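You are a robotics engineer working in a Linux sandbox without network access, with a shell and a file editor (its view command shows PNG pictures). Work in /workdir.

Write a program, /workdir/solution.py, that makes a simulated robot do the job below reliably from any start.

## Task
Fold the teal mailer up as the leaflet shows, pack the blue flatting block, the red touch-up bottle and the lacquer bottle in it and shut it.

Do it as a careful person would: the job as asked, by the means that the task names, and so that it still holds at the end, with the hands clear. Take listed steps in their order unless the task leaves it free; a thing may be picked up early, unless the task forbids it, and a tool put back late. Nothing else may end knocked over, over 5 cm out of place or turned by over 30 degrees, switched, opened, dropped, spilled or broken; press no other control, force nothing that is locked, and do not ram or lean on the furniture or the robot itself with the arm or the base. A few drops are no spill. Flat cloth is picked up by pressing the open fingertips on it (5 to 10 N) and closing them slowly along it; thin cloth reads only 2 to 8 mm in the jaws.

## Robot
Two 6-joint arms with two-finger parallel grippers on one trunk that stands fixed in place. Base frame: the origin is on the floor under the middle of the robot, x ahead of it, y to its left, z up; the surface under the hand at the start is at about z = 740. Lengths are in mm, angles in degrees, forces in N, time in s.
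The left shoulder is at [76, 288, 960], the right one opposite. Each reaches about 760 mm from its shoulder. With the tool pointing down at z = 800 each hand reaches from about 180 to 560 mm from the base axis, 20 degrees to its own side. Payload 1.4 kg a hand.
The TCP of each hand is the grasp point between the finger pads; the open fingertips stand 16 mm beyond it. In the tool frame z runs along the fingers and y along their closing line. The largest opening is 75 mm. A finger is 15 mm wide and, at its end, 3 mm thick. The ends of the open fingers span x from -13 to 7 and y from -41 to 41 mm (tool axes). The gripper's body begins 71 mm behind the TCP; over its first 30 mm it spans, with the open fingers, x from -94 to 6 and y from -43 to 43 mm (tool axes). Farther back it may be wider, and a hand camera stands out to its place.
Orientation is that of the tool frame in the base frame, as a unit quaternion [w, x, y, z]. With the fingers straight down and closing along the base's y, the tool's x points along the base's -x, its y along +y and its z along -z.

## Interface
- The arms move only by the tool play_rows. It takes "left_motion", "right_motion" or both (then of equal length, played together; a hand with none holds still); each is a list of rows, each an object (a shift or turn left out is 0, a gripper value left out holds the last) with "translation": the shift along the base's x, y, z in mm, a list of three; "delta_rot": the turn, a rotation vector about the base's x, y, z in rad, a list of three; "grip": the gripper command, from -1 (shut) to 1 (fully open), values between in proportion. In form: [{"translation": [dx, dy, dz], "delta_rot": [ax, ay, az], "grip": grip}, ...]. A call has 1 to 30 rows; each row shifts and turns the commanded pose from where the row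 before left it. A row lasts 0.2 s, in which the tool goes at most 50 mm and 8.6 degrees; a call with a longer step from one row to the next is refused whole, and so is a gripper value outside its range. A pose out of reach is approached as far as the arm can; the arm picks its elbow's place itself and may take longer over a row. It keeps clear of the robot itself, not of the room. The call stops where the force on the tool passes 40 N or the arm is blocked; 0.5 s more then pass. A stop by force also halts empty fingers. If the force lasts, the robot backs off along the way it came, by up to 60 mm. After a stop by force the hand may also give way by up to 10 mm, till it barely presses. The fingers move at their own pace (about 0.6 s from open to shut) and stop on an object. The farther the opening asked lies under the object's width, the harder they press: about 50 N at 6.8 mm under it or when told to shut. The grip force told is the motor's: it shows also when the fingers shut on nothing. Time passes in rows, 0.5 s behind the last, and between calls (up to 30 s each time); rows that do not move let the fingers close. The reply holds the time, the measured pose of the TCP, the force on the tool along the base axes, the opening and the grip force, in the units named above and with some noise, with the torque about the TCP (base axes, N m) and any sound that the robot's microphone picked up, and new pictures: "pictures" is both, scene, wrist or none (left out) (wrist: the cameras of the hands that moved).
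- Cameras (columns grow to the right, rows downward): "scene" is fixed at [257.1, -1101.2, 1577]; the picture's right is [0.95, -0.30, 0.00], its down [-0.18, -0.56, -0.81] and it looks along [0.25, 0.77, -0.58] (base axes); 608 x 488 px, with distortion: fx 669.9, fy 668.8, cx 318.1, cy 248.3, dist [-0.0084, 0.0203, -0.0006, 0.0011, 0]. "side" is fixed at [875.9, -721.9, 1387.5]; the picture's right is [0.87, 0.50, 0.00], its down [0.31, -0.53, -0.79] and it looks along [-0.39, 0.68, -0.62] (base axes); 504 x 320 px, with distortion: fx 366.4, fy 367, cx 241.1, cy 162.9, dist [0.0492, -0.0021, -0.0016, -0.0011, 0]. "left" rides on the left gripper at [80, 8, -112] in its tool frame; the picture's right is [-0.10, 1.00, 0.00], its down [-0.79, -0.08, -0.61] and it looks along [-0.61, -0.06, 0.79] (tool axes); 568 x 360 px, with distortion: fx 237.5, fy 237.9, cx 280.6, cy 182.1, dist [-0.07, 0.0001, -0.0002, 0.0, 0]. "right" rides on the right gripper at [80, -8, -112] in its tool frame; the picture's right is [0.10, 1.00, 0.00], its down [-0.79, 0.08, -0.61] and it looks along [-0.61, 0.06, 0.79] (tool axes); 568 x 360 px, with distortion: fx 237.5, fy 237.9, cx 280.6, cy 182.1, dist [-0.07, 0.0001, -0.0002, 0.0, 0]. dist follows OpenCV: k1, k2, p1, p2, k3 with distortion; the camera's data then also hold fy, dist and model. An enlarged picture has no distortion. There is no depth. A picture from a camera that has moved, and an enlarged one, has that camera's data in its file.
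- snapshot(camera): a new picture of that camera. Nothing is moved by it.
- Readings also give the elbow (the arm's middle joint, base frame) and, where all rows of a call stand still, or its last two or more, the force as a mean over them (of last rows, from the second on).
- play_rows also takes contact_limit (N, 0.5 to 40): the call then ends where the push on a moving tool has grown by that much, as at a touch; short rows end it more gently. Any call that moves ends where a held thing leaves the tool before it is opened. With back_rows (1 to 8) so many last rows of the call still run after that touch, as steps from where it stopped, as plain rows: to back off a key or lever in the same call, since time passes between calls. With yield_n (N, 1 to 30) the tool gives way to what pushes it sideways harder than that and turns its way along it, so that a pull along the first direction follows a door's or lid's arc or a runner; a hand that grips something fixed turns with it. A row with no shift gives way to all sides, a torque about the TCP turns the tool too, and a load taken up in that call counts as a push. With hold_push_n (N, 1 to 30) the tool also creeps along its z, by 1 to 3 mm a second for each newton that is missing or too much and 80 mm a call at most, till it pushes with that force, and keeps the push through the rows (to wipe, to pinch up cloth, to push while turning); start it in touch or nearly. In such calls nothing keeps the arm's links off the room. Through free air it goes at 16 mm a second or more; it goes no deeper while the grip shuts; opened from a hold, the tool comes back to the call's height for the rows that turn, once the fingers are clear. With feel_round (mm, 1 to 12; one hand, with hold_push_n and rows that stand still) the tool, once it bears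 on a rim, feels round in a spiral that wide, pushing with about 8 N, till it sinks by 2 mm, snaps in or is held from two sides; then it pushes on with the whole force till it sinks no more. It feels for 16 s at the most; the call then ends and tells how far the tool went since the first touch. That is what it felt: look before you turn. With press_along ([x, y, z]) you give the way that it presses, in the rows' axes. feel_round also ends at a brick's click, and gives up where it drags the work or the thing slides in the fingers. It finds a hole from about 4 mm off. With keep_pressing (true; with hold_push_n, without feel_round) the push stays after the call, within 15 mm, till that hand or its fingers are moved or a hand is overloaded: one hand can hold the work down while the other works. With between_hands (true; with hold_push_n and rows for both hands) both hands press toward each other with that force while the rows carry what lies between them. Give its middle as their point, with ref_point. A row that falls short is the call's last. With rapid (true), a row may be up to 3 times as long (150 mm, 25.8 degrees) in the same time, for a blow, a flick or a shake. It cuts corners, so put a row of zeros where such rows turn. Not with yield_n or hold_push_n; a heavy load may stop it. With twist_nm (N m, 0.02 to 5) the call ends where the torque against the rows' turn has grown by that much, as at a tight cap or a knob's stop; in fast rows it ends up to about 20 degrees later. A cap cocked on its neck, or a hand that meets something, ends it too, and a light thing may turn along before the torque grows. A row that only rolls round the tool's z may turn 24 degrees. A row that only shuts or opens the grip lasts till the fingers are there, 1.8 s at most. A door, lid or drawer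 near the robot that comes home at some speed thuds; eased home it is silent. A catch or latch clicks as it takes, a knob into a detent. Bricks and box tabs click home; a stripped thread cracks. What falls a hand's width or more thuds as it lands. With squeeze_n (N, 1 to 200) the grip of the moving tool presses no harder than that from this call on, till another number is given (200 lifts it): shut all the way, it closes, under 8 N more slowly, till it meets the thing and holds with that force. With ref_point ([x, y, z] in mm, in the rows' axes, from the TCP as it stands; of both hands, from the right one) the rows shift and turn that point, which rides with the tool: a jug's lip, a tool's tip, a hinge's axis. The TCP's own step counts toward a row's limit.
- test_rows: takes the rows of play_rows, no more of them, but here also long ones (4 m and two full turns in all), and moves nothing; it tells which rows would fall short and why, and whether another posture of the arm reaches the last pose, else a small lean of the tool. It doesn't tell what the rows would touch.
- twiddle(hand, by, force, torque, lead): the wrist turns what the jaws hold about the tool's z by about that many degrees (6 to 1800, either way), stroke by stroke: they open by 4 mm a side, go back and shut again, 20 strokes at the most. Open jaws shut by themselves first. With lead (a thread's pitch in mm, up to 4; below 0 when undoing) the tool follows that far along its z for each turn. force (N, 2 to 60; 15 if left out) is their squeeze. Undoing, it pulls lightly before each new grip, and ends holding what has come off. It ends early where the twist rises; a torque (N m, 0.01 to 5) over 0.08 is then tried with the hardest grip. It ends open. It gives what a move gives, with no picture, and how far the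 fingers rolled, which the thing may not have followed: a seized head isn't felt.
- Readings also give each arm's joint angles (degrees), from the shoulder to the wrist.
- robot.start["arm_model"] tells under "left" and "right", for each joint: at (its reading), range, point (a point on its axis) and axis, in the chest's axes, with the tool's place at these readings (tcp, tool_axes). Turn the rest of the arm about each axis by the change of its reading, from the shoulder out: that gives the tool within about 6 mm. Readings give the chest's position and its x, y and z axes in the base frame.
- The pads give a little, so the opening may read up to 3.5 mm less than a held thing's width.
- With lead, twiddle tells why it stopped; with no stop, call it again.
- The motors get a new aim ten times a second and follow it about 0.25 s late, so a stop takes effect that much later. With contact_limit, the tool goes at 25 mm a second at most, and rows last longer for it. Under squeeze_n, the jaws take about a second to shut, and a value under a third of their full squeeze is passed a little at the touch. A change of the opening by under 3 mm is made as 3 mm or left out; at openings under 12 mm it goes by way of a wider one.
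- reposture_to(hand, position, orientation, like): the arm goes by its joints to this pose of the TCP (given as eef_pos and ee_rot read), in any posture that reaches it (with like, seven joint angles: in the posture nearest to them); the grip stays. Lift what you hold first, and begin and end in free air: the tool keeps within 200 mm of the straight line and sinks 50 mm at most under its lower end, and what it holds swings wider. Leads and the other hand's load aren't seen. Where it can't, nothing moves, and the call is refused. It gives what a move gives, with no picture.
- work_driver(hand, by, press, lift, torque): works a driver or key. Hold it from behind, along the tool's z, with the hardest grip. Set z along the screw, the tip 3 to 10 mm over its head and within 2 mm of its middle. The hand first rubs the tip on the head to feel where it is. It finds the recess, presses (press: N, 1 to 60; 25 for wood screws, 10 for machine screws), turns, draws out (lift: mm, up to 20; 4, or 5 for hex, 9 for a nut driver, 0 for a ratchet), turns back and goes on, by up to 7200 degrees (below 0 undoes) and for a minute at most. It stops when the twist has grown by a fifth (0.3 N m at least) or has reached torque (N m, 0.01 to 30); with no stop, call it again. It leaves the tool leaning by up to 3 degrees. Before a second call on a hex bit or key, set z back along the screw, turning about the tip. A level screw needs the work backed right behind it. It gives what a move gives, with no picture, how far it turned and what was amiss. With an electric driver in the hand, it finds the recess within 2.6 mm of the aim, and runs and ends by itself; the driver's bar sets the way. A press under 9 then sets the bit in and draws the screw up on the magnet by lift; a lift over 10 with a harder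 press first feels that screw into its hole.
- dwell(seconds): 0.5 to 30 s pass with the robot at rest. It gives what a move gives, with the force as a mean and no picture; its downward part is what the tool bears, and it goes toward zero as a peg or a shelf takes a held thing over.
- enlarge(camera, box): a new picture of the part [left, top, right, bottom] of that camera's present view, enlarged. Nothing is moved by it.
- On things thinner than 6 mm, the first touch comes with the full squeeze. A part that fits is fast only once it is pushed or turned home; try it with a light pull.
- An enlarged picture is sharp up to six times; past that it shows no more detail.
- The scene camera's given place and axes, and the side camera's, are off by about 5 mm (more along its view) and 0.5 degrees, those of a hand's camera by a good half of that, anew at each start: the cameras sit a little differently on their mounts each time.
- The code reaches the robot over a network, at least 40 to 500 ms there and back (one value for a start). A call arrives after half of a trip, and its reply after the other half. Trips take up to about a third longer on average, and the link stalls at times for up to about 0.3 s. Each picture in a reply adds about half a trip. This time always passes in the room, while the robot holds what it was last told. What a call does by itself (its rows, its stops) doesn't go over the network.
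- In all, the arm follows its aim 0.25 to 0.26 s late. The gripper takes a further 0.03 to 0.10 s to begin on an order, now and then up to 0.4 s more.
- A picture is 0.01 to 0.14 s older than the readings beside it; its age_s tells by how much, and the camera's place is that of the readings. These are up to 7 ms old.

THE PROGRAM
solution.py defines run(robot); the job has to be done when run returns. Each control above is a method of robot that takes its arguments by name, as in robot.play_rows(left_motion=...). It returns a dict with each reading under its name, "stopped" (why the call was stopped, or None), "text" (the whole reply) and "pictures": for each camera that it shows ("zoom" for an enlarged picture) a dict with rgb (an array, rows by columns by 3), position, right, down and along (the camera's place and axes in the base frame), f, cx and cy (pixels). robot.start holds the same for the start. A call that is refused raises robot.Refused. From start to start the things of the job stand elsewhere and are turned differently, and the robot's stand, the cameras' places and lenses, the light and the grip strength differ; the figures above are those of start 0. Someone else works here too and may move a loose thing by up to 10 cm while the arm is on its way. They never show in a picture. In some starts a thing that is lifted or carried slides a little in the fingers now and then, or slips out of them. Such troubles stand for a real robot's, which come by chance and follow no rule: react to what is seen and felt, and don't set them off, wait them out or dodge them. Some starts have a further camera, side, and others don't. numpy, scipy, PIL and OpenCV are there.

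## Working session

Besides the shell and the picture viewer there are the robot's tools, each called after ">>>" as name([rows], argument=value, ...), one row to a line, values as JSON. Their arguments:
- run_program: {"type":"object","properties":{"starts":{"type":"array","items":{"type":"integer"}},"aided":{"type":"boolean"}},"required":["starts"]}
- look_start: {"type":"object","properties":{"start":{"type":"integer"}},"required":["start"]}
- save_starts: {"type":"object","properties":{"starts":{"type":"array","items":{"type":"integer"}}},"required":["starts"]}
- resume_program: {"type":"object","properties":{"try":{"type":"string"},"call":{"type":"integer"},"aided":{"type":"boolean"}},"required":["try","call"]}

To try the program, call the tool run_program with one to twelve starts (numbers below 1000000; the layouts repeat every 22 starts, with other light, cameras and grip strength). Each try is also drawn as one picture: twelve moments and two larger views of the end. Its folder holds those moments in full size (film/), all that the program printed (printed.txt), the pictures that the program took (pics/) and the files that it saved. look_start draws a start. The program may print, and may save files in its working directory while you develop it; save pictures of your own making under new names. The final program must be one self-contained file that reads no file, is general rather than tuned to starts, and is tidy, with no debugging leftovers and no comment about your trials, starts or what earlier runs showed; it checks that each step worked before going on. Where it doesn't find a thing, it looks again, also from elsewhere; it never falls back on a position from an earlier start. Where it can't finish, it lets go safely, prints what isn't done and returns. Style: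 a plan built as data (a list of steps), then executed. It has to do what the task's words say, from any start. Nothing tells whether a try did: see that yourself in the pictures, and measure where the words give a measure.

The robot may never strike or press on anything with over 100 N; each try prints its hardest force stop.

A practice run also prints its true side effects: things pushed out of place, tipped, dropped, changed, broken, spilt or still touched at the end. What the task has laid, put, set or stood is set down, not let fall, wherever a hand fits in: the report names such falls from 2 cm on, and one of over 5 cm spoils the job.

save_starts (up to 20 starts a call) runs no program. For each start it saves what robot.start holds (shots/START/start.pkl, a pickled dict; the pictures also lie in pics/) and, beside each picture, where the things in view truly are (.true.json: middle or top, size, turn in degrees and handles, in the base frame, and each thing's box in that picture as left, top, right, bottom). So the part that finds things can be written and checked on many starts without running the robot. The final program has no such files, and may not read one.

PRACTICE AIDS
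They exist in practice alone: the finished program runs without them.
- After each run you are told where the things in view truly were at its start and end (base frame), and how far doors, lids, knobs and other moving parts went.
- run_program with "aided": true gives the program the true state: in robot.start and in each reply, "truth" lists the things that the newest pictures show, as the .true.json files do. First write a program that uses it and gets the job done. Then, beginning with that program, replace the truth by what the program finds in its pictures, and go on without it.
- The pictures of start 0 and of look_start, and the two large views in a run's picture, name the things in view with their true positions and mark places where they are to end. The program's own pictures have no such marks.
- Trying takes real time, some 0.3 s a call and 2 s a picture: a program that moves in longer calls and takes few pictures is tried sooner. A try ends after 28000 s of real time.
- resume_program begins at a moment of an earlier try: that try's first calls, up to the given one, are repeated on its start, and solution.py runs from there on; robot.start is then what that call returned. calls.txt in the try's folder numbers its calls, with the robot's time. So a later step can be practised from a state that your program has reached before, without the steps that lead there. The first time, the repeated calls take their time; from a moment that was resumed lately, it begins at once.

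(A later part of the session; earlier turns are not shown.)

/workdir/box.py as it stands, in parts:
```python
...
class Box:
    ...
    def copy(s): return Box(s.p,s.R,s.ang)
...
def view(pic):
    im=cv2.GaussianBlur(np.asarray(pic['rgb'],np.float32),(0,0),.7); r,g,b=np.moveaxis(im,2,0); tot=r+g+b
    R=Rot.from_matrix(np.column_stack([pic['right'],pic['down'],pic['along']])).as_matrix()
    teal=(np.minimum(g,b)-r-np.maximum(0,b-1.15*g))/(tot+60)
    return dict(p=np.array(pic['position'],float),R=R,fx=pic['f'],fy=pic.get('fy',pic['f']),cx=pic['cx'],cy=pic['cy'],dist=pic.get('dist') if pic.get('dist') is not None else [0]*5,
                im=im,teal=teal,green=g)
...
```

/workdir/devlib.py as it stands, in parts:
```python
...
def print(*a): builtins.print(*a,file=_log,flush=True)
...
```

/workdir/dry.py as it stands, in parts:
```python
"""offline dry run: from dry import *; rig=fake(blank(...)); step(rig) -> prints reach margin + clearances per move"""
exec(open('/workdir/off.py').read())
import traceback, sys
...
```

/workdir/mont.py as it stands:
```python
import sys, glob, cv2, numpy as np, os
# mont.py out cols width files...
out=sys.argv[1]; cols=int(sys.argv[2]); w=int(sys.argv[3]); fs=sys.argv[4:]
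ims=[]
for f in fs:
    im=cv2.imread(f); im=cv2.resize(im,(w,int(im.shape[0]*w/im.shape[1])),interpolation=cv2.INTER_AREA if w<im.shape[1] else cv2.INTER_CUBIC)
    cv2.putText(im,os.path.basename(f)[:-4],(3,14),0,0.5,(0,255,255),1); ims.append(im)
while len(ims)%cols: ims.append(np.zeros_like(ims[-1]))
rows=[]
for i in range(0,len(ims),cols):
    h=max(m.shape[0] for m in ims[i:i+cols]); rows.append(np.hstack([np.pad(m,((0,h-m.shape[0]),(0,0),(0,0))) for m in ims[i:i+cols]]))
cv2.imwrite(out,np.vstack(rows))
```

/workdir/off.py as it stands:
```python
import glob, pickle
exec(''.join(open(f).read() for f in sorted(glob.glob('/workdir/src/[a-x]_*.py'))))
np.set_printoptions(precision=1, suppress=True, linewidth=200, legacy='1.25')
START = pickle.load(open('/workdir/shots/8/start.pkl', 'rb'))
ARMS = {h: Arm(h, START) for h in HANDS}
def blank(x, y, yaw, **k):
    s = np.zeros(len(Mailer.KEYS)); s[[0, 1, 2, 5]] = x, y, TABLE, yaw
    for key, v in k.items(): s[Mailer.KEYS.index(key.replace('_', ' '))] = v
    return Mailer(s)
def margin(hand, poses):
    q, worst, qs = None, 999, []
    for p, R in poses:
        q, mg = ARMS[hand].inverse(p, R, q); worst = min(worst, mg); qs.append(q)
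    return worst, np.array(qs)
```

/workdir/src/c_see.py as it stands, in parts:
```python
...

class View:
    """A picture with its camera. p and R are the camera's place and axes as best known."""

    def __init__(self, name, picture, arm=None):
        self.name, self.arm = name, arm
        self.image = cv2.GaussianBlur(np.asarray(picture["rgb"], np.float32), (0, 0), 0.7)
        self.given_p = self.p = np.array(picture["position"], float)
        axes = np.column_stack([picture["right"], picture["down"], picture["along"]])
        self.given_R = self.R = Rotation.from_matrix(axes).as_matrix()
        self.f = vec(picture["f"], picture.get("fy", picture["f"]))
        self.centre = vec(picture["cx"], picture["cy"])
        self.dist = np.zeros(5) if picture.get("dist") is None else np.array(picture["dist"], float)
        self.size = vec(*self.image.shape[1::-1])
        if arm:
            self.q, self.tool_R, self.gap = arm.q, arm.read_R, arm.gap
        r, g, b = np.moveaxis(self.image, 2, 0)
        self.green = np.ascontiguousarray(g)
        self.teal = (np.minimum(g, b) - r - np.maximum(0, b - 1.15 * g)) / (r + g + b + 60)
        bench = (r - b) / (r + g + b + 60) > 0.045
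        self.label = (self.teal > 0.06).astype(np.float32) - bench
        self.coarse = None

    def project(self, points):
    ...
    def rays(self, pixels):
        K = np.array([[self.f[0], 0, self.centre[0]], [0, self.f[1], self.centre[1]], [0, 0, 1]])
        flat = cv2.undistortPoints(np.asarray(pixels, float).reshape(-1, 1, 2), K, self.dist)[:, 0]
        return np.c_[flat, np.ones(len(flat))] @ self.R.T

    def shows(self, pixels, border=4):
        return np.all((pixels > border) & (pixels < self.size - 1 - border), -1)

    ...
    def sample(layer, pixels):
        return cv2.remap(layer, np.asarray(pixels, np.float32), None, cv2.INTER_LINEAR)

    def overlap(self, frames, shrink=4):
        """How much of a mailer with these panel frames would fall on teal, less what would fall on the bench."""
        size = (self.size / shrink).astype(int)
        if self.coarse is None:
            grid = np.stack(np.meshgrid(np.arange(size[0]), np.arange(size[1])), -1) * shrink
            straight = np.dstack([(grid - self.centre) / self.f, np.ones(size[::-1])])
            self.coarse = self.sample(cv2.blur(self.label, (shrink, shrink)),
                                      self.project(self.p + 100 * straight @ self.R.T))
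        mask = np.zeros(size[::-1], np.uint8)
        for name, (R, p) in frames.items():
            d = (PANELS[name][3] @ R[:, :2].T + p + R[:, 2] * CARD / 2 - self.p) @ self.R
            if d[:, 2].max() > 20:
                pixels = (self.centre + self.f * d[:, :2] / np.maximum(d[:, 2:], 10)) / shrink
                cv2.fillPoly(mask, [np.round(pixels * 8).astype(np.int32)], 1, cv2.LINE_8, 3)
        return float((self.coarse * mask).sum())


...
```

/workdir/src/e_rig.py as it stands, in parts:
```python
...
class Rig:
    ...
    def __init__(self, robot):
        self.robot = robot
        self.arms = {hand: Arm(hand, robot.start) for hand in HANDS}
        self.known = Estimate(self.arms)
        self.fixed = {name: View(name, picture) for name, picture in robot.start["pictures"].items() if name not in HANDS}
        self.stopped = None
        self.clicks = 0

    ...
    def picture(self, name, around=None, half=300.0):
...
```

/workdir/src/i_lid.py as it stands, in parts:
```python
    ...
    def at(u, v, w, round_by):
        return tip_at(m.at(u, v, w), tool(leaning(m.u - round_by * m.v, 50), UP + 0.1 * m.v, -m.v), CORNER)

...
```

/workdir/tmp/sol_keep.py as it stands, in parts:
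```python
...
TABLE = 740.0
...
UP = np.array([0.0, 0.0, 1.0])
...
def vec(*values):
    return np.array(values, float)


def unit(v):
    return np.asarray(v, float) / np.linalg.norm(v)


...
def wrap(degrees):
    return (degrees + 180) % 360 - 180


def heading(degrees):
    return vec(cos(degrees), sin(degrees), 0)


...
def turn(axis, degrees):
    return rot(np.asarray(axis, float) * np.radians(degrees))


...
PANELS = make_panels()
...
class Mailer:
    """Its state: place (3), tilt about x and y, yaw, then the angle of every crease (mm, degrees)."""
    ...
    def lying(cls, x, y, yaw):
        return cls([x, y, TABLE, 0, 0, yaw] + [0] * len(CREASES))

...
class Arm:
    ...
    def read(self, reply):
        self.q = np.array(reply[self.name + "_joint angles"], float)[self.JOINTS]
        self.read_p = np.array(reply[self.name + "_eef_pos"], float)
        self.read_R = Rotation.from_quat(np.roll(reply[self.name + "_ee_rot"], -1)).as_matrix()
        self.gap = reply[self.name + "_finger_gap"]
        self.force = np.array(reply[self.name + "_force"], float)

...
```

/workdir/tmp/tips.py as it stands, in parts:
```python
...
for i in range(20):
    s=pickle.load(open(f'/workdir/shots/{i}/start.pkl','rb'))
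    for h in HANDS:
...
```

View /workdir/m.jpg

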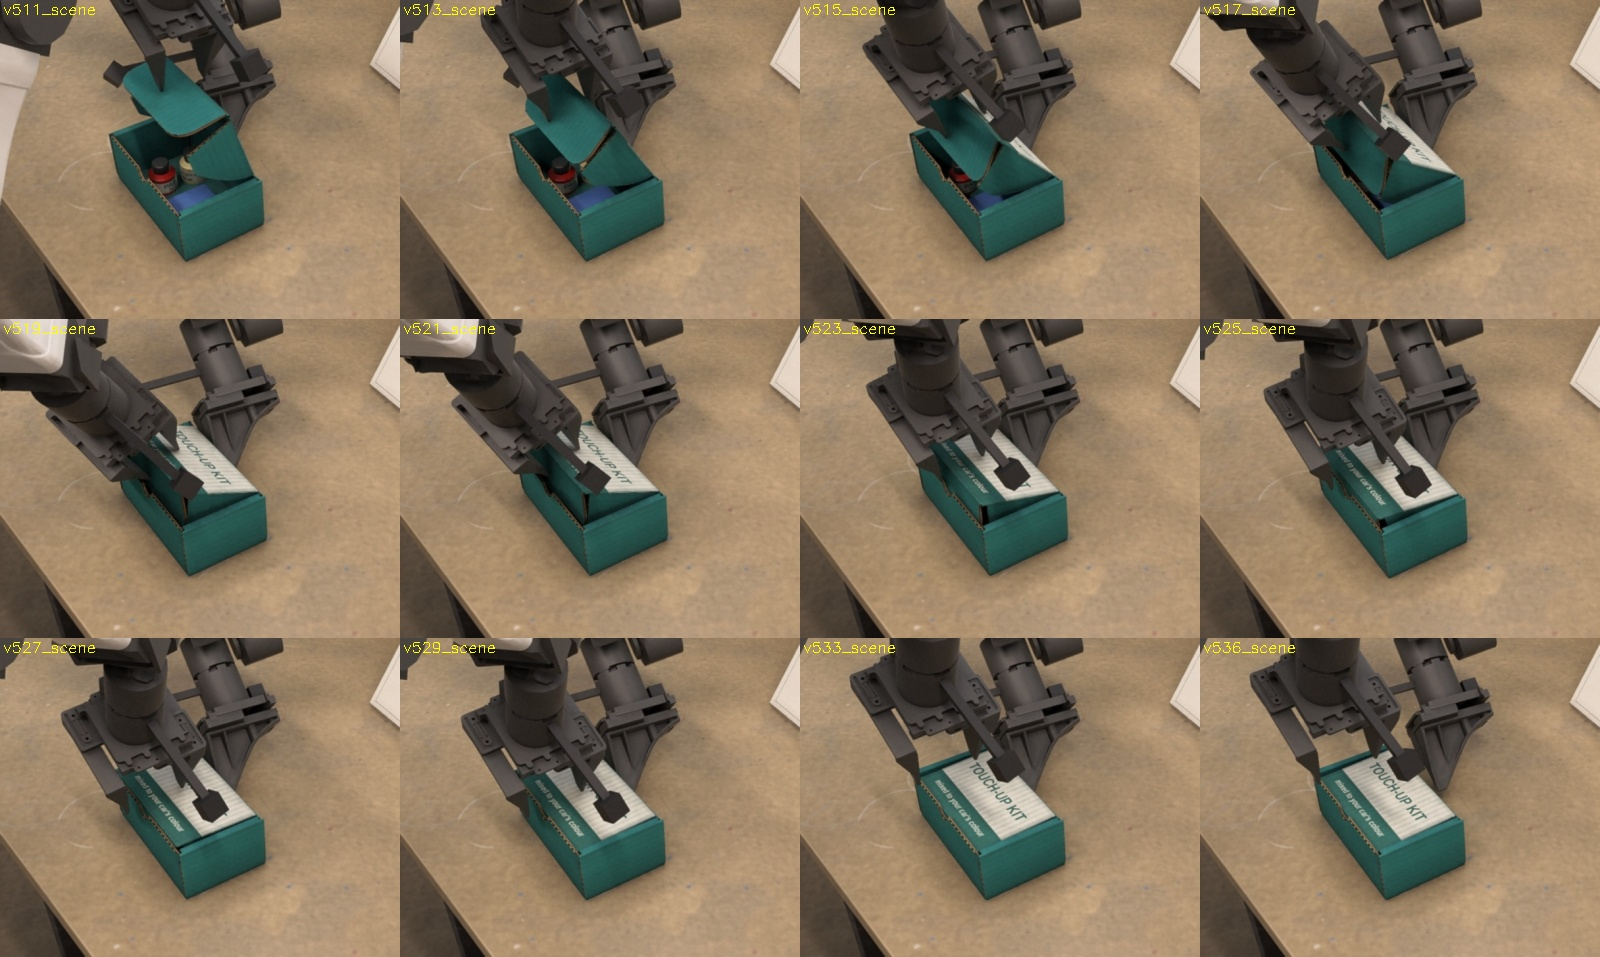

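```bash
cd /workdir && cp -r src tmp/src_063 && ls shots/8/pics && python mont.py m.jpg 4 480 $(for i in 0 1 2 3 4 5 6 7 9 10 11 12; do ls shots/$i/pics/*scene.png; done) && cp m.jpg tmp/m1.jpg && python - <<'E'
import json,glob
for i in range(22):
    T={}
    for f in glob.glob(f'/workdir/shots/{i}/pics/*.true.json'):
        d=json.load(open(f)); d=d if isinstance(d,list) else d.get('things',d)
        for t in d: T[t['name']]=t
    s=lambda n: ([round(x) for x in T[n]['centre'][:2]],round(T[n].get('yaw',0))) if n in T else None
    print(i,s('teal mailer'),s('blue flatting block'),s('red touch-up bottle')[0],s('lacquer bottle')[0],'side' if glob.glob(f'/workdir/shots/{i}/pics/*side.png') else '', [n for n in T if 'mailer' not in n and 'bottle' not in n and 'block' not in n])
E
```

```text
000_left.json
000_left.png
000_left.true.json
000_right.json
000_right.png
000_right.true.json
000_scene.json
000_scene.png
000_scene.true.json
000_side.json
000_side.png
000_side.true.json
0 ([500, -141], -15) ([496, -311], -150) [708, 124] [380, 35] side []
1 ([477, 5], -141) ([521, -408], 161) [383, 147] [496, 266] side []
2 ([503, -72], -144) ([398, -443], -26) [426, 88] [363, 53] side []
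3 ([435, 15], -77) ([364, -287], -155) [362, 437] [283, 208] side []
4 ([510, -59], 12) ([335, -209], 5) [433, 292] [573, 200] side []
5 ([481, 27], -48) ([435, -362], 55) [398, 280] [496, 310] side []
6 ([400, -65], -51) ([511, -466], 70) [486, 235] [357, 182] side []
7 ([404, -195], -90) ([529, -388], -24) [616, 90] [436, 181] side []
8 ([442, 18], 162) ([456, -307], -114) [403, 218] [560, 326] side []
9 ([473, -108], -73) ([366, -353], -141) [492, 197] [525, 266] side []
10 ([424, -76], 27) ([459, -359], -144) [298, 211] [546, 157] side []
11 ([458, -76], 92) ([619, -299], 81) [406, 179] [324, 155] side []
12 ([462, -78], 50) ([377, -349], -22) [548, 189] [368, 246] side []
13 ([490, -190], 18) ([388, -441], 165) [367, 334] [287, 248] side []
14 ([458, 70], -79) ([618, -130], 114) [536, 385] [636, 336] side []
15 ([504, -31], 166) ([511, -377], -77) [560, 169] [433, 256] side []
16 ([428, 37], -67) ([381, -232], 144) [603, 256] [284, 166] side []
17 ([546, 104], 108) ([310, -202], -135) [277, 453] [477, 384] side []
18 ([379, -161], 139) ([389, -446], 158) [518, 69] [452, 140] side []
19 ([364, -44], -94) ([562, -224], 14) [395, 326] [241, 212] side []
20 ([490, -247], -54) ([302, -336], 119) [409, 134] [429, -5] side []
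21 ([505, 110], 121) ([372, -231], 23) [361, 356] [527, 444] side []
```

View /workdir/m.jpg

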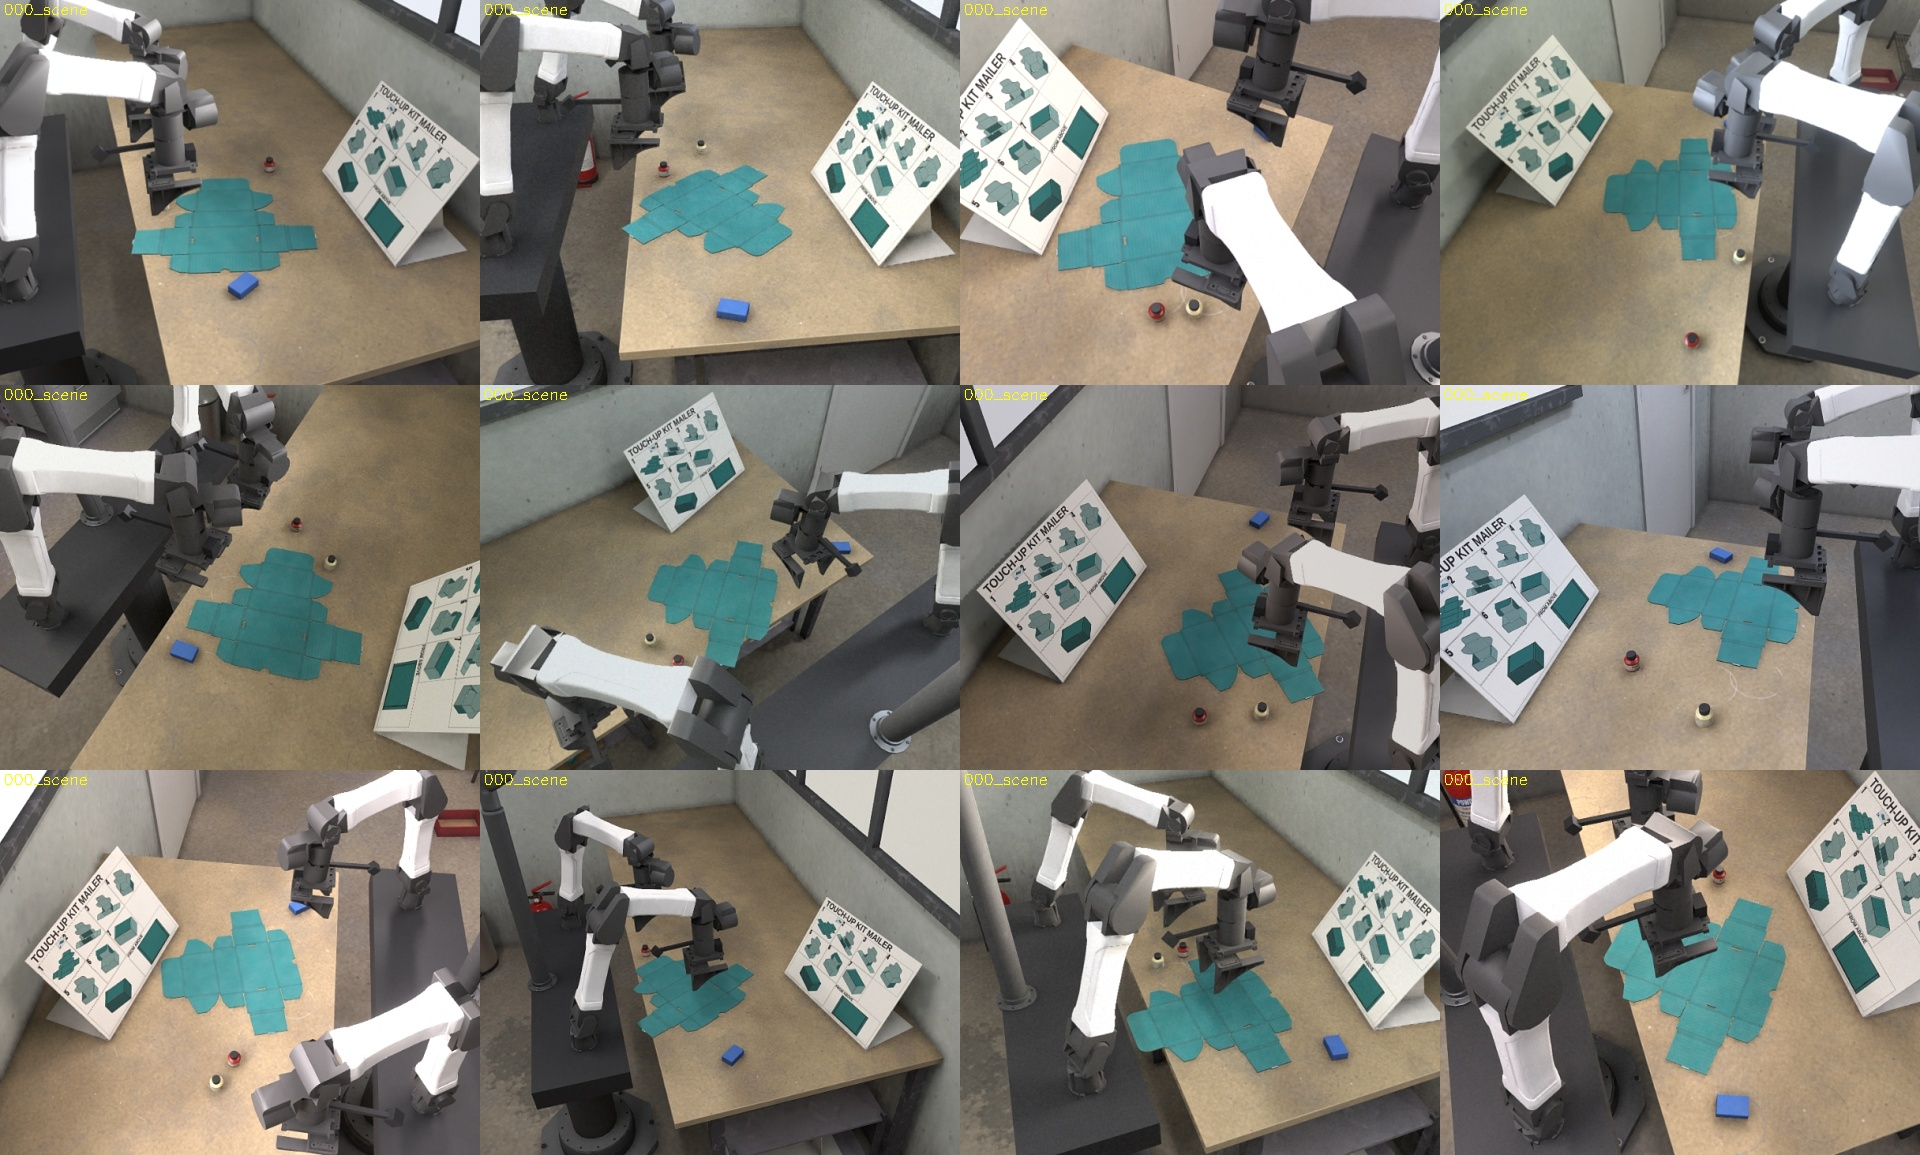

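```bash
cd /workdir && cat > tmp/crops.py <<'E'
exec(open('/workdir/off.py').read())
import json
tiles=[]
for i in list(range(22))+[40,41,44,63,85]:
    S=pickle.load(open(f'/workdir/shots/{i}/start.pkl','rb'))
    for name in ('red touch-up bottle','lacquer bottle'):
        best=None
        for cam in ('left','scene'):
            d=json.load(open(f'/workdir/shots/{i}/pics/000_{cam}.true.json')); d=d if isinstance(d,list) else d.get('things',d)
            for t in d:
                if t['name']==name and 'box' in t and best is None: best=(cam,t['box'])
        im=np.zeros((100,100,3),np.uint8)
        if best:
            l,t,r,b=best[1]; c=((l+r)/2,(t+b)/2); h=max(r-l,b-t,20)*0.9
            im=cv2.resize(cv2.getRectSubPix(np.asarray(S['pictures'][best[0]]['rgb'],np.uint8),(int(2*h),int(2*h)),c),(100,100),interpolation=cv2.INTER_CUBIC)[...,::-1].copy()
            cv2.putText(im,f'{i}{best[0][0]}',(1,10),0,0.35,(0,255,255))
        tiles.append(im)
while len(tiles)%14: tiles.append(np.zeros((100,100,3),np.uint8))
cv2.imwrite('/workdir/m.jpg',np.vstack([np.hstack(tiles[k:k+14]) for k in range(0,len(tiles),14)]))
d=json.load(open('/workdir/shots/8/pics/000_scene.true.json')); print([t for t in (d if isinstance(d,list) else d['things']) if 'mailer' not in t['name']])
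E
python tmp/crops.py; ls runs/05[78]*/*.jpg | head -30
```

```text
[{'name': 'blue flatting block', 'centre': [456.0, -307.0, 750.0], 'size': [60.0, 38.0, 20.0], 'yaw': -114.0, 'tilt': 0, 'foot_top_z': [740.0, 760.0], 'box': [354, 390, 405, 450]}, {'name': 'red touch-up bottle', 'centre': [403.0, 218.0, 760.0], 'size': [32.0, 32.0, 40.0], 'yaw': 129.0, 'tilt': 0, 'foot_top_z': [740.0, 780.0], 'box': [109, 203, 132, 233]}, {'name': 'lacquer bottle', 'centre': [560.0, 326.0, 760.0], 'size': [32.0, 32.0, 40.0], 'yaw': -149.0, 'tilt': 0, 'foot_top_z': [740.0, 780.0]}]
runs/057_start8/v372_right.jpg
runs/057_start8/v375_right.jpg
runs/057_start8/v378_right.jpg
runs/057_start8/v385_right.jpg
runs/057_start8/v388_right.jpg
runs/057_start8/v392_left.jpg
runs/057_start8/v395_left.jpg
runs/057_start8/v398_left.jpg
runs/057_start8/v406_left.jpg
runs/057_start8/v409_left.jpg
runs/057_start8/v413_left.jpg
runs/057_start8/v416_left.jpg
runs/057_start8/v419_left.jpg
runs/057_start8/v424_left.jpg
runs/057_start8/v427_left.jpg
runs/057_start8/v432_left.jpg
runs/057_start8/v432_right.jpg
runs/057_start8/v432_scene.jpg
runs/058_start8/v383_right.jpg
runs/058_start8/v400_left.jpg
runs/058_start8/v416_left.jpg
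runs/058_start8/v421_left.jpg
runs/058_start8/v421_right.jpg
runs/058_start8/v421_scene.jpg
runs/058_start8/v437_left.jpg
runs/058_start8/v438_scene.jpg
runs/058_start8/v444_left.jpg
runs/058_start8/v444_scene.jpg
runs/058_start8/v451_left.jpg
runs/058_start8/v451_right.jpg
```

View /workdir/m.jpg

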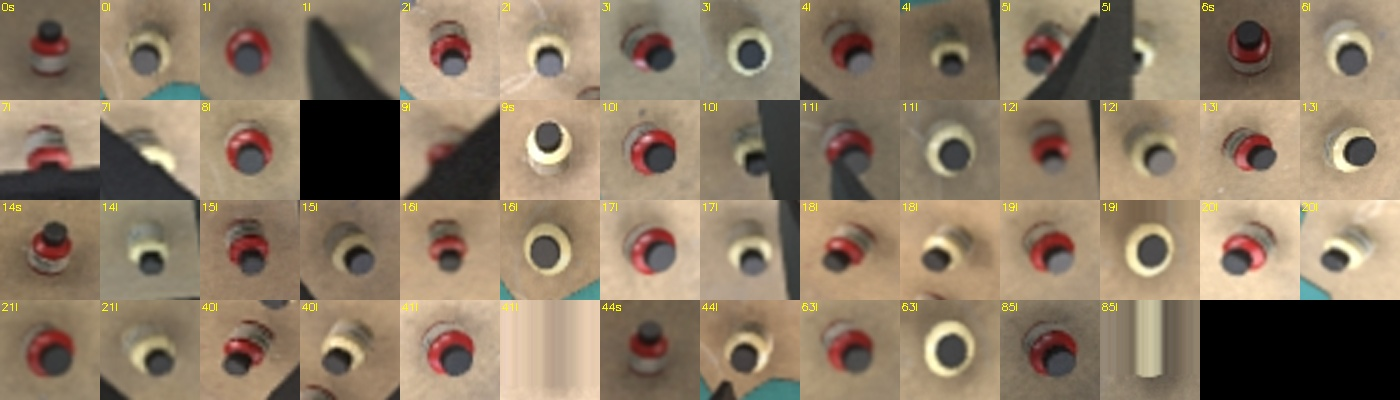

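```bash
cd /workdir && python - <<'E'
s=open('src/c_see.py').read()
s=s.replace('''        bench = (r - b) / (r + g + b + 60) > 0.045
        self.label = (self.teal > 0.06).astype(np.float32) - bench
        self.coarse = None
''','''        self.colours = self.sort_colours()
        self.label = (self.teal > 0.06).astype(np.float32) - self.colours["bench"]
        self.coarse = None

    def sort_colours(self):
        """For each colour a layer from 0 to 1. The bench's own colour tells the picture's brightness and cast."""
        pixels = self.project(bench_grid(np.arange(330, 700, 8), np.arange(-400, 400, 8)))
        seen = self.sample(self.image, pixels)[self.shows(pixels)]
        seen = seen[seen[:, 0] >= 0.95 * seen[:, 1:].max(1)]
        warmth = seen[:, 0] - seen[:, 2]
        bench = np.median(seen[warmth >= np.percentile(warmth, 40)], 0) if len(seen) > 20 else vec(150, 130, 105)
        r, g, b = np.moveaxis(np.log((self.image + 8) / (bench + 8)).astype(np.float32), 2, 0)
        plain = ramp(self.teal, 0.07, 0.04)
        return {"bench": ramp(r - b, -0.22, -0.12) * ramp(r - g, 0.35, 0.2) * ramp(g, -1.1, -0.8) * plain,
                "blue": ramp(b - g, 0.35, 0.75) * ramp(b - r, 0.8, 1.1),
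                "red": ramp(r - g, 0.2, 0.6),
                "cream": ramp(g - r, 0.0, 0.07) * ramp(g, -0.25, 0.15) * plain,
                "black": ramp(r, -0.05, -0.4) * ramp(b - r, 0.05, 0.22) * ramp(b - g, 0.55, 0.4) * plain}
''')
s=s.replace('''class View:''','''def ramp(values, zero, one):
    return np.clip((values - zero) / (one - zero), 0, 1)


def bench_grid(xs, ys, height=0.0):
    return np.dstack([*np.meshgrid(xs, ys), np.full((len(ys), len(xs)), TABLE + height)])


class View:''')
s=s.replace('''    def overlap(self''','''    def at(self, layer, points):
        """A layer's values where these points are seen; zero outside the picture."""
        return self.sample(layer, self.project(points))

    def overlap(self''')
s+='''

def match_blank(views, cell=5):
    """The flat blank that covers the most teal and the least bench, and the share of it that was seen as teal."""
    xs, ys = np.arange(-60, 1000, cell), np.arange(-700, 700, cell)
    label = np.clip(sum(view.at(view.label, bench_grid(xs, ys)) for view in views), -1, 1)
    half, best = 280 // cell, (-np.inf,)
    for yaw in range(0, 360, 4):
        mask = np.zeros((2 * half + 1,) * 2, np.float32)
        for *_, outline in PANELS.values():
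            cv2.fillPoly(mask, [np.round(outline @ turn(UP, yaw)[:2, :2].T / cell + half).astype(np.int32)], 1)
        _, share, _, (i, j) = cv2.minMaxLoc(cv2.matchTemplate(label, mask / mask.sum(), cv2.TM_CCORR))
        best = max(best, (share, xs[i + half], ys[j + half], yaw))
    return Mailer.lying(*best[1:]), best[0]


class Thing:
    """A thing to pack: points of its surface by colour, the ways it can lie, and where it was last seen."""

    def __init__(self, name, hand, colour, size):
        self.name, self.hand, self.colour, self.size = name, hand, colour, vec(*size)
        self.round = size[0] == size[1]
        self.p, self.R = None, np.eye(3)
        if self.round:
            self.parts = {colour: self.rings((15, 2, 0.5), (12.5, 5, 1.5)),
                          "black": self.rings((8, 11, 0), (8, 19, 1), (7, 20, 9), (3, 20, 9))}
            self.stances = [(np.eye(3), [0]), (turn(vec(0, 1, 0), 90), range(0, 360, 15))]
        else:
            signs = np.array([(x, y, z) for x in np.linspace(-1, 1, 5) for y in (-1, 0, 1) for z in (-1, 1)])
            self.parts = {colour: (signs * (self.size / 2 - 1), None)}
            self.stances = [(R, range(0, 180, 10)) for R in (np.eye(3), turn(vec(1, 0, 0), 90))]

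    @staticmethod
    def rings(*rings):
        """Points and normals on rings of (radius, height, how much they face up)."""
        ways = [heading(angle) for angle in range(0, 360, 30)]
        return (np.array([radius * way + z * UP for radius, z, _ in rings for way in ways]),
                np.array([unit(way + up * UP) for _, _, up in rings for way in ways]))

    def height(self, R=None):
        R = self.R if R is None else R
        return self.size[np.abs(R[2]).argmax()]

    def likeness(self, view, places, R):
        """How well the picture shows it at each of these places, from 0 to 1."""
        total = np.ones(len(places))
        for colour, (points, normals) in self.parts.items():
            facing = np.ones(len(points)) if normals is None else np.clip(normals @ R.T @ unit(view.p - places[0]), 0, 0.4)
            total *= view.at(view.colours[colour], places[:, None] + points @ R.T) @ facing / (facing.sum() + 1e-3)
        round_about = places[:, None] + [0.8 * self.size.max() * heading(angle) * 1.3 for angle in range(0, 360, 30)]
        ground = view.at(view.colours["bench"], round_about) + (view.at(view.teal, round_about) > 0.06)
        return total ** (1 / len(self.parts)) * np.clip(2 * ground.mean(1), 0, 1)

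    def match(self, view, near=None, within=130, cell=4):
        """Its likeness, middle and axes where the picture shows it best."""
        xs, ys = np.arange(200, 800, cell), np.arange(-600, 600, cell)
        grid = bench_grid(xs, ys, 22)
        hint = np.prod([cv2.blur(view.at(view.colours[colour], grid), (9, 9)) for colour in self.parts], 0)
        hint *= cv2.blur(view.at(view.colours["bench"], grid), (25, 25)) ** 2
        if near is not None:
            hint *= np.linalg.norm((grid - near)[..., :2], axis=2) < within
        best = (0.0, None, None)
        for _ in range(5):
            seed = grid.reshape(-1, 3)[hint.argmax()]
            hint *= np.linalg.norm(grid - seed, axis=2) > 30
            for k, (stance, yaws) in enumerate(self.stances):
                middle = vec(*seed[:2], TABLE + self.height(stance) / 2)
                for span, steps in ((21, 15), (4, 9)):
                    offsets = np.linspace(-span, span, steps)
                    places = middle + (bench_grid(offsets, offsets) - TABLE * UP).reshape(-1, 3)
                    scores = np.array([self.likeness(view, places, turn(UP, yaw) @ stance) for yaw in yaws])
                    weights = np.exp(60 * (scores - scores.max()))
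                    middle, yaw = weights.sum(0) @ places / weights.sum(), yaws[weights.sum(1).argmax()]
                    yaws = yaw + np.linspace(-8, 8, 9) * (len(yaws) > 1)
                    yaws = np.unique(yaws)
                best = max(best, (scores.max() * (0.85 if k else 1), middle, turn(UP, yaw) @ stance), key=lambda found: found[0])
        return best


def make_things():
    return [Thing("blue flatting block", "right", "blue", (60, 38, 20)),
            Thing("red touch-up bottle", "left", "red", (32, 32, 40)),
            Thing("lacquer bottle", "left", "cream", (32, 32, 40))]
'''
open('src/c_see.py','w').write(s)
E
cat > tmp/p1.py <<'E'
exec(open('/workdir/off.py').read())
import json,time,sys
def truths(i):
    T={};per={}
    for f in glob.glob(f'/workdir/shots/{i}/pics/*.true.json'):
        d=json.load(open(f)); d=d if isinstance(d,list) else d.get('things',d)
        per[f.split('000_')[1].split('.')[0]]={t['name'] for t in d}
        for t in d: T[t['name']]=t
    return T,per
for i in list(range(22))+[40,41,44,63,85]:
    S=pickle.load(open(f'/workdir/shots/{i}/start.pkl','rb')); T,per=truths(i); t0=time.time()
    V={c:View(c,S['pictures'][c]) for c in ('scene','left','right')}
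    m,sh=match_blank(V.values()); t=T['teal mailer']
    out=f"{i:2d} blank {sh:.2f} d{np.linalg.norm(m.p[:2]-t['centre'][:2]):3.0f} y{wrap(m['yaw']-t['yaw']):4.0f} |"
    for th in make_things():
        for c in ('scene',th.hand):
            sc,p,R=th.match(V[c]); d=np.linalg.norm(p[:2]-T[th.name]['centre'][:2]) if p is not None else -1
            out+=f" {th.colour[0]}{c[0]}{'+' if th.name in per[c] else '-'}{sc:.2f}/{d:3.0f}{'' if p is None or R[2,2]>.9 else 'L'}"
    print(out,'%.1fs'%(time.time()-t0))
E
python tmp/p1.py
```

```text
 0 blank 0.91 d  6 y  -1 | bs+0.49/ 13 br+0.33/ 28L rs+0.72/ 14 rl+0.00/ -1 cs+0.50/344L cl+0.66/598L 1.6s
 1 blank 0.96 d 15 y   1 | bs+0.43/ 16 br+0.39/ 28L rs+0.70/ 23 rl+0.68/  2 cs+0.60/ 26 cl+0.51/623L 1.6s
 2 blank 0.92 d 13 y   0 | bs+0.04/ 23L br+0.41/ 15L rs+0.72/  8 rl+0.72/ 10 cs+0.65/ 10 cl+0.63/ 10 1.5s
 3 blank 0.85 d 18 y  -3 | bs+0.01/ 61 br+0.52/ 11 rs+0.66/  7L rl+0.68/ 16 cs+0.83/ 14 cl+0.92/  3 1.6s
 4 blank 0.91 d 12 y   0 | bs+0.56/  8L br+0.58/ 13L rs+0.57/ 16 rl+0.70/  8 cs+0.65/ 16 cl+0.68/323L 1.6s
 5 blank 0.88 d  2 y   0 | bs+0.36/ 10L br+0.49/ 33 rs+0.43/  8L rl+0.52/ 28 cs+0.79/315L cl+0.65/186L 1.6s
 6 blank 0.96 d 11 y  -1 | bs+0.52/ 28 br+0.58/ 26 rs+0.68/ 12 rl+0.00/ -1 cs+0.62/849L cl+0.76/447 1.6s
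 7 blank 0.90 d  9 y   2 | bs+0.48/ 20 br+0.00/ -1 rs+0.78/ 12 rl+0.78/ 36 cs+0.68/353L cl+0.65/373L 1.6s
 8 blank 0.87 d  3 y  -2 | bs+0.50/ 15L br+0.45/ 23 rs+0.76/ 17 rl+0.74/  4 cs+0.71/415L cl+0.54/558L 1.5s
 9 blank 0.81 d 24 y   1 | bs+0.27/ 43 br+0.35/ 16 rs+0.63/ 19 rl+0.40/ 15L cs+0.77/215L cl+0.57/435L 1.4s
10 blank 0.93 d  6 y   1 | bs+0.55/ 10 br+0.49/ 14 rs+0.59/ 23 rl+0.72/  4 cs+0.57/400L cl+0.55/606L 1.4s
11 blank 0.93 d  9 y   0 | bs+0.54/ 25L br+0.11/ 10L rs+0.67/ 16 rl+0.70/ 19 cs+0.67/ 18 cl+0.70/ 15 1.4s
12 blank 0.86 d 14 y  -2 | bs+0.51/ 10L br+0.50/ 30 rs+0.59/ 13 rl+0.68/ 29 cs+0.72/244L cl+0.69/449L 1.4s
13 blank 0.84 d 10 y   2 | bs+0.33/  6L br+0.42/ 20 rs+0.43/ 11 rl+0.74/ 25 cs+0.52/352L cl+0.68/ 21 1.4s
14 blank 0.85 d 15 y   3 | bs+0.55/ 13L br+0.51/ 23 rs+0.62/ 17 rl+0.00/ -1 cs+0.61/ 17 cl+0.69/336L 1.4s
15 blank 0.87 d  9 y   2 | bs+0.54/  4 br+0.48/ 24 rs+0.80/  4 rl+0.73/ 35 cs+0.39/114L cl+0.62/419L 1.4s
16 blank 0.87 d  9 y   3 | bs+0.30/ 35 br+0.44/  5L rs+0.64/ 17 rl+0.52/ 25 cs+0.54/368L cl+0.76/  7 1.5s
17 blank 0.89 d 13 y   0 | bs+0.57/  7L br+0.17/ 14 rs+0.71/ 22 rl+0.77/  7 cs+0.66/494L cl+0.65/ 14 1.6s
18 blank 0.92 d  4 y   1 | bs+0.52/ 10 br+0.50/  4L rs+0.78/  7 rl+0.66/ 23 cs+0.69/382L cl+0.77/341L 1.5s
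19 blank 0.88 d 12 y   2 | bs+0.42/ 17L br+0.00/ -1 rs+0.65/ 13 rl+0.79/ 18 cs+0.76/578L cl+0.87/ 14 1.5s
20 blank 0.91 d 13 y   2 | bs+0.54/  3L br+0.42/ 22L rs+0.64/  8 rl+0.63/ 15 cs+0.69/  8 cl+0.68/ 24 1.5s
21 blank 0.96 d 20 y  -1 | bs+0.36/ 23 br+0.46/  4 rs+0.54/ 21 rl+0.67/ 13 cs+0.56/479L cl+0.59/ 11 1.6s
40 blank 0.89 d  6 y   1 | bs+0.57/ 11 br+0.53/  3L rs+0.76/ 10 rl+0.72/ 27 cs+0.67/  6 cl+0.78/344L 1.6s
41 blank 0.88 d  4 y  -2 | bs+0.51/  4L br+0.17/ 16L rs+0.56/  3 rl+0.81/ 17 cs+0.75/  3 cl+0.83/632L 1.6s
44 blank 0.95 d 16 y   3 | bs+0.59/ 10L br+0.50/ 10L rs+0.72/ 13 rl+0.00/ -1 cs+0.52/502L cl+0.74/ 29 1.6s
63 blank 0.83 d 13 y  -2 | bs+0.44/  5 br+0.00/ -1 rs+0.47/  7 rl+0.70/ 19 cs+0.83/570L cl+0.77/ 15 1.6s
85 blank 0.83 d 11 y  -2 | bs+0.00/ -1 br+0.22/ 32L rs+0.66/  9 rl+0.77/ 13 cs+0.82/559L cl+0.59/588L 1.7s
```

```bash
cd /workdir && cat > tmp/p2.py <<'E'
exec(open('/workdir/off.py').read())
import sys
rows=[]
for i,c in ((0,'left'),(9,'left'),(14,'left'),(20,'left'),(15,'scene'),(9,'scene')):
    S=pickle.load(open(f'/workdir/shots/{i}/start.pkl','rb')); v=View(c,S['pictures'][c]); C=v.colours
    im=v.image[...,::-1].astype(np.uint8)
    cl=C['bench'][...,None]*vec(60,60,60)+C['blue'][...,None]*vec(255,0,0)+C['red'][...,None]*vec(0,0,255)+C['cream'][...,None]*vec(0,200,200)+C['black'][...,None]*vec(160,0,160)
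    rows.append(cv2.resize(np.hstack([im,cl.clip(0,255).astype(np.uint8)]),(900,300)))
cv2.imwrite('/workdir/m.jpg',np.vstack([np.hstack(rows[k:k+2]) for k in (0,2,4)]))
E
python tmp/p2.py
```

```text
(no output)
```

View /workdir/m.jpg

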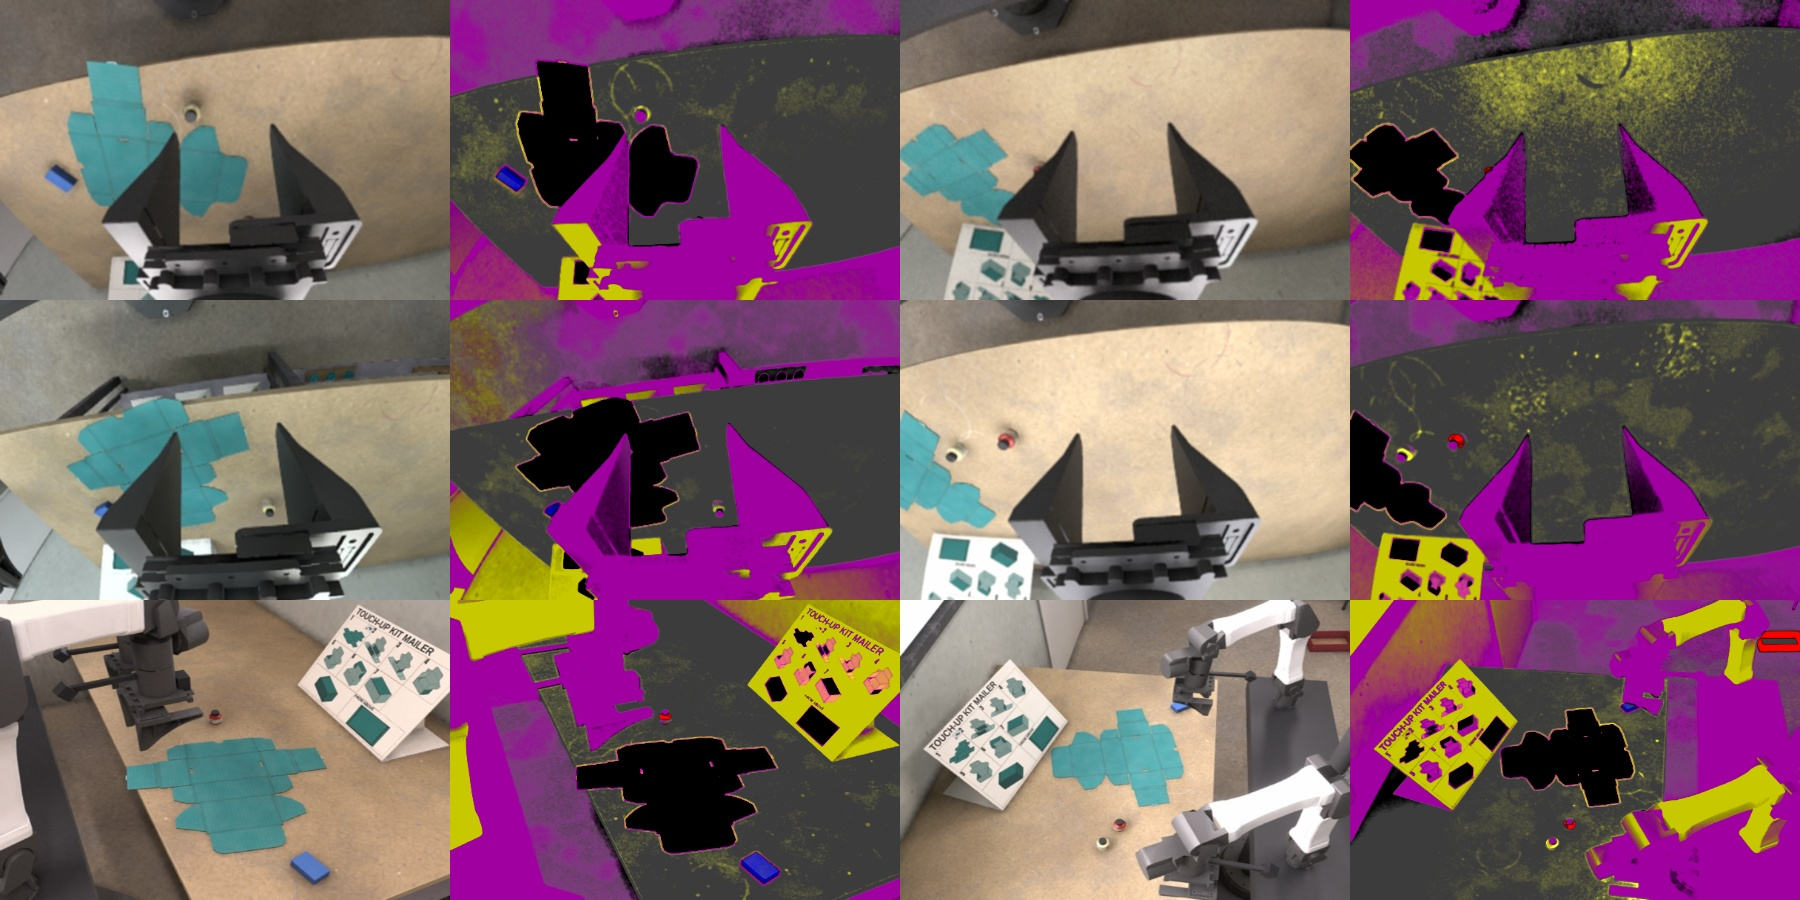

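```bash
cd /workdir && python - <<'E'
s=open('src/c_see.py').read()
s=s.replace('''"blue": ramp(b - g, 0.35, 0.75) * ramp(b - r, 0.8, 1.1),''','''"blue": ramp(b - g, 0.25, 0.5) * ramp(b - r, 0.55, 0.85) * plain,''')
s=s.replace('''"black": ramp(r, -0.05, -0.4) * ramp(b - r, 0.05, 0.22) * ramp(b - g, 0.55, 0.4) * plain}
''','''"black": self.specks(ramp(r, -0.05, -0.4) * ramp(b - r, 0.05, 0.22) * ramp(b - g, 0.55, 0.4) * plain)}

    def specks(self, layer, largest=60):
        """A layer without its lines and without the patches that are larger than so many mm on the bench."""
        solid = cv2.morphologyEx((layer > 0.3).astype(np.uint8), cv2.MORPH_OPEN, np.ones((3, 3)))
        _, patches, boxes, middles = cv2.connectedComponentsWithStats(solid)
        depth = (TABLE + 25 - self.p[2]) / np.minimum(self.rays(middles)[:, 2], -0.05)
        small = boxes[:, 2:4].max(1) * depth / self.f[0] < largest
        return layer * cv2.dilate((small[patches] & (patches > 0)).astype(np.uint8), np.ones((3, 3)))
''')
s=s.replace('''[(R, range(0, 180, 10)) for R in (np.eye(3), turn(vec(1, 0, 0), 90))]''','''[(np.eye(3), range(0, 180, 10))]''')
s=s.replace("np.clip(2 * ground.mean(1), 0, 1)","ramp(ground.mean(1), 0.3, 0.7)").replace("(0.85 if k else 1)","(0.75 if k else 1)")
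s=s.replace("[0.8 * self.size.max() * heading(angle) * 1.3 for","[self.size.max() * heading(angle) for")
open('src/c_see.py','w').write(s)
E
python tmp/p1.py | cut -d'|' -f2
```

```text
 bs+0.74/  7 br+0.49/ 34 rs+0.72/ 14 rl+0.00/ -1 cs+0.28/260L cl+0.51/ 28 1.2s
 bs+0.80/  8 br+0.67/ 28 rs+0.70/ 23 rl+0.68/  2 cs+0.60/ 26 cl+0.10/161L 1.2s
 bs+0.19/ 16 br+0.77/ 21 rs+0.72/  8 rl+0.72/ 10 cs+0.65/ 10 cl+0.63/ 10 1.2s
 bs+0.03/ 57 br+0.77/ 14 rs+0.63/ 12 rl+0.68/ 16 cs+0.83/ 14 cl+0.92/  3 1.4s
 bs+0.73/  5 br+0.77/ 18 rs+0.56/ 16 rl+0.70/  8 cs+0.65/ 16 cl+0.61/ 11 1.4s
 bs+0.59/ 12 br+0.79/ 24 rs+0.37/  7 rl+0.52/ 28 cs+0.52/  6 cl+0.24/191L 1.4s
 bs+0.76/ 25 br+0.80/ 15 rs+0.68/ 12 rl+0.00/ -1 cs+0.60/ 12 cl+0.62/  9 1.3s
 bs+0.74/ 19 br+0.00/ -1 rs+0.78/ 12 rl+0.27/ 33L cs+0.61/  8 cl+0.19/535 1.3s
 bs+0.76/  6 br+0.80/ 20 rs+0.67/ 19 rl+0.74/  4 cs+0.52/419L cl+0.21/171L 1.3s
 bs+0.52/ 46 br+0.71/ 13 rs+0.63/ 19 rl+0.00/ -1 cs+0.74/ 18 cl+0.47/436L 1.2s
 bs+0.75/ 20 br+0.76/  7 rs+0.59/ 23 rl+0.72/  4 cs+0.12/233 cl+0.24/247 1.2s
 bs+0.76/ 13 br+0.24/ 36 rs+0.67/ 16 rl+0.20/ 17L cs+0.67/ 18 cl+0.70/ 15 1.2s
 bs+0.73/ 13 br+0.79/ 28 rs+0.22/ 10L rl+0.68/ 29 cs+0.52/596L cl+0.46/ 18 1.2s
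 bs+0.72/ 10 br+0.73/ 23 rs+0.43/ 11 rl+0.74/ 25 cs+0.52/ 10 cl+0.68/ 21 1.3s
 bs+0.73/ 19 br+0.79/ 21 rs+0.62/ 17 rl+0.00/ -1 cs+0.61/ 17 cl+0.51/ 24 1.3s
 bs+0.76/  3 br+0.75/ 22 rs+0.80/  4 rl+0.73/ 36 cs+0.26/299L cl+0.43/ 35 1.4s
 bs+0.71/ 37 br+0.76/ 16 rs+0.64/ 17 rl+0.52/ 25 cs+0.63/ 13 cl+0.77/  7 1.4s
 bs+0.76/ 14 br+0.67/ 11 rs+0.29/ 14L rl+0.77/  7 cs+0.46/497L cl+0.65/ 14 1.4s
 bs+0.73/  6 br+0.76/  9 rs+0.31/ 10L rl+0.66/ 23 cs+0.51/389L cl+0.65/ 18 1.4s
 bs+0.73/  7 br+0.00/ -1 rs+0.00/ -1 rl+0.79/ 18 cs+0.59/ 14 cl+0.79/ 14 1.5s
 bs+0.76/ 11 br+0.69/ 15 rs+0.59/  7 rl+0.63/ 15 cs+0.69/  8 cl+0.68/ 24 1.4s
 bs+0.68/ 24 br+0.74/  5 rs+0.54/ 21 rl+0.67/ 13 cs+0.53/ 21 cl+0.59/ 11 1.3s
 bs+0.76/ 10 br+0.75/ 10 rs+0.30/  6L rl+0.72/ 27 cs+0.67/  6 cl+0.70/ 22 1.4s
 bs+0.73/  4 br+0.36/ 10 rs+0.56/  3 rl+0.81/ 17 cs+0.35/  6L cl+0.49/613 1.3s
 bs+0.74/ 14 br+0.69/ 15 rs+0.72/ 13 rl+0.00/ -1 cs+0.20/372L cl+0.75/ 29 1.4s
 bs+0.70/  8 br+0.00/ -1 rs+0.47/  7 rl+0.70/ 19 cs+0.54/  8 cl+0.77/ 15 1.2s
 bs+0.00/119 br+0.37/ 15 rs+0.66/  9 rl+0.77/ 13 cs+0.67/  9 cl+0.28/627 1.2s
```

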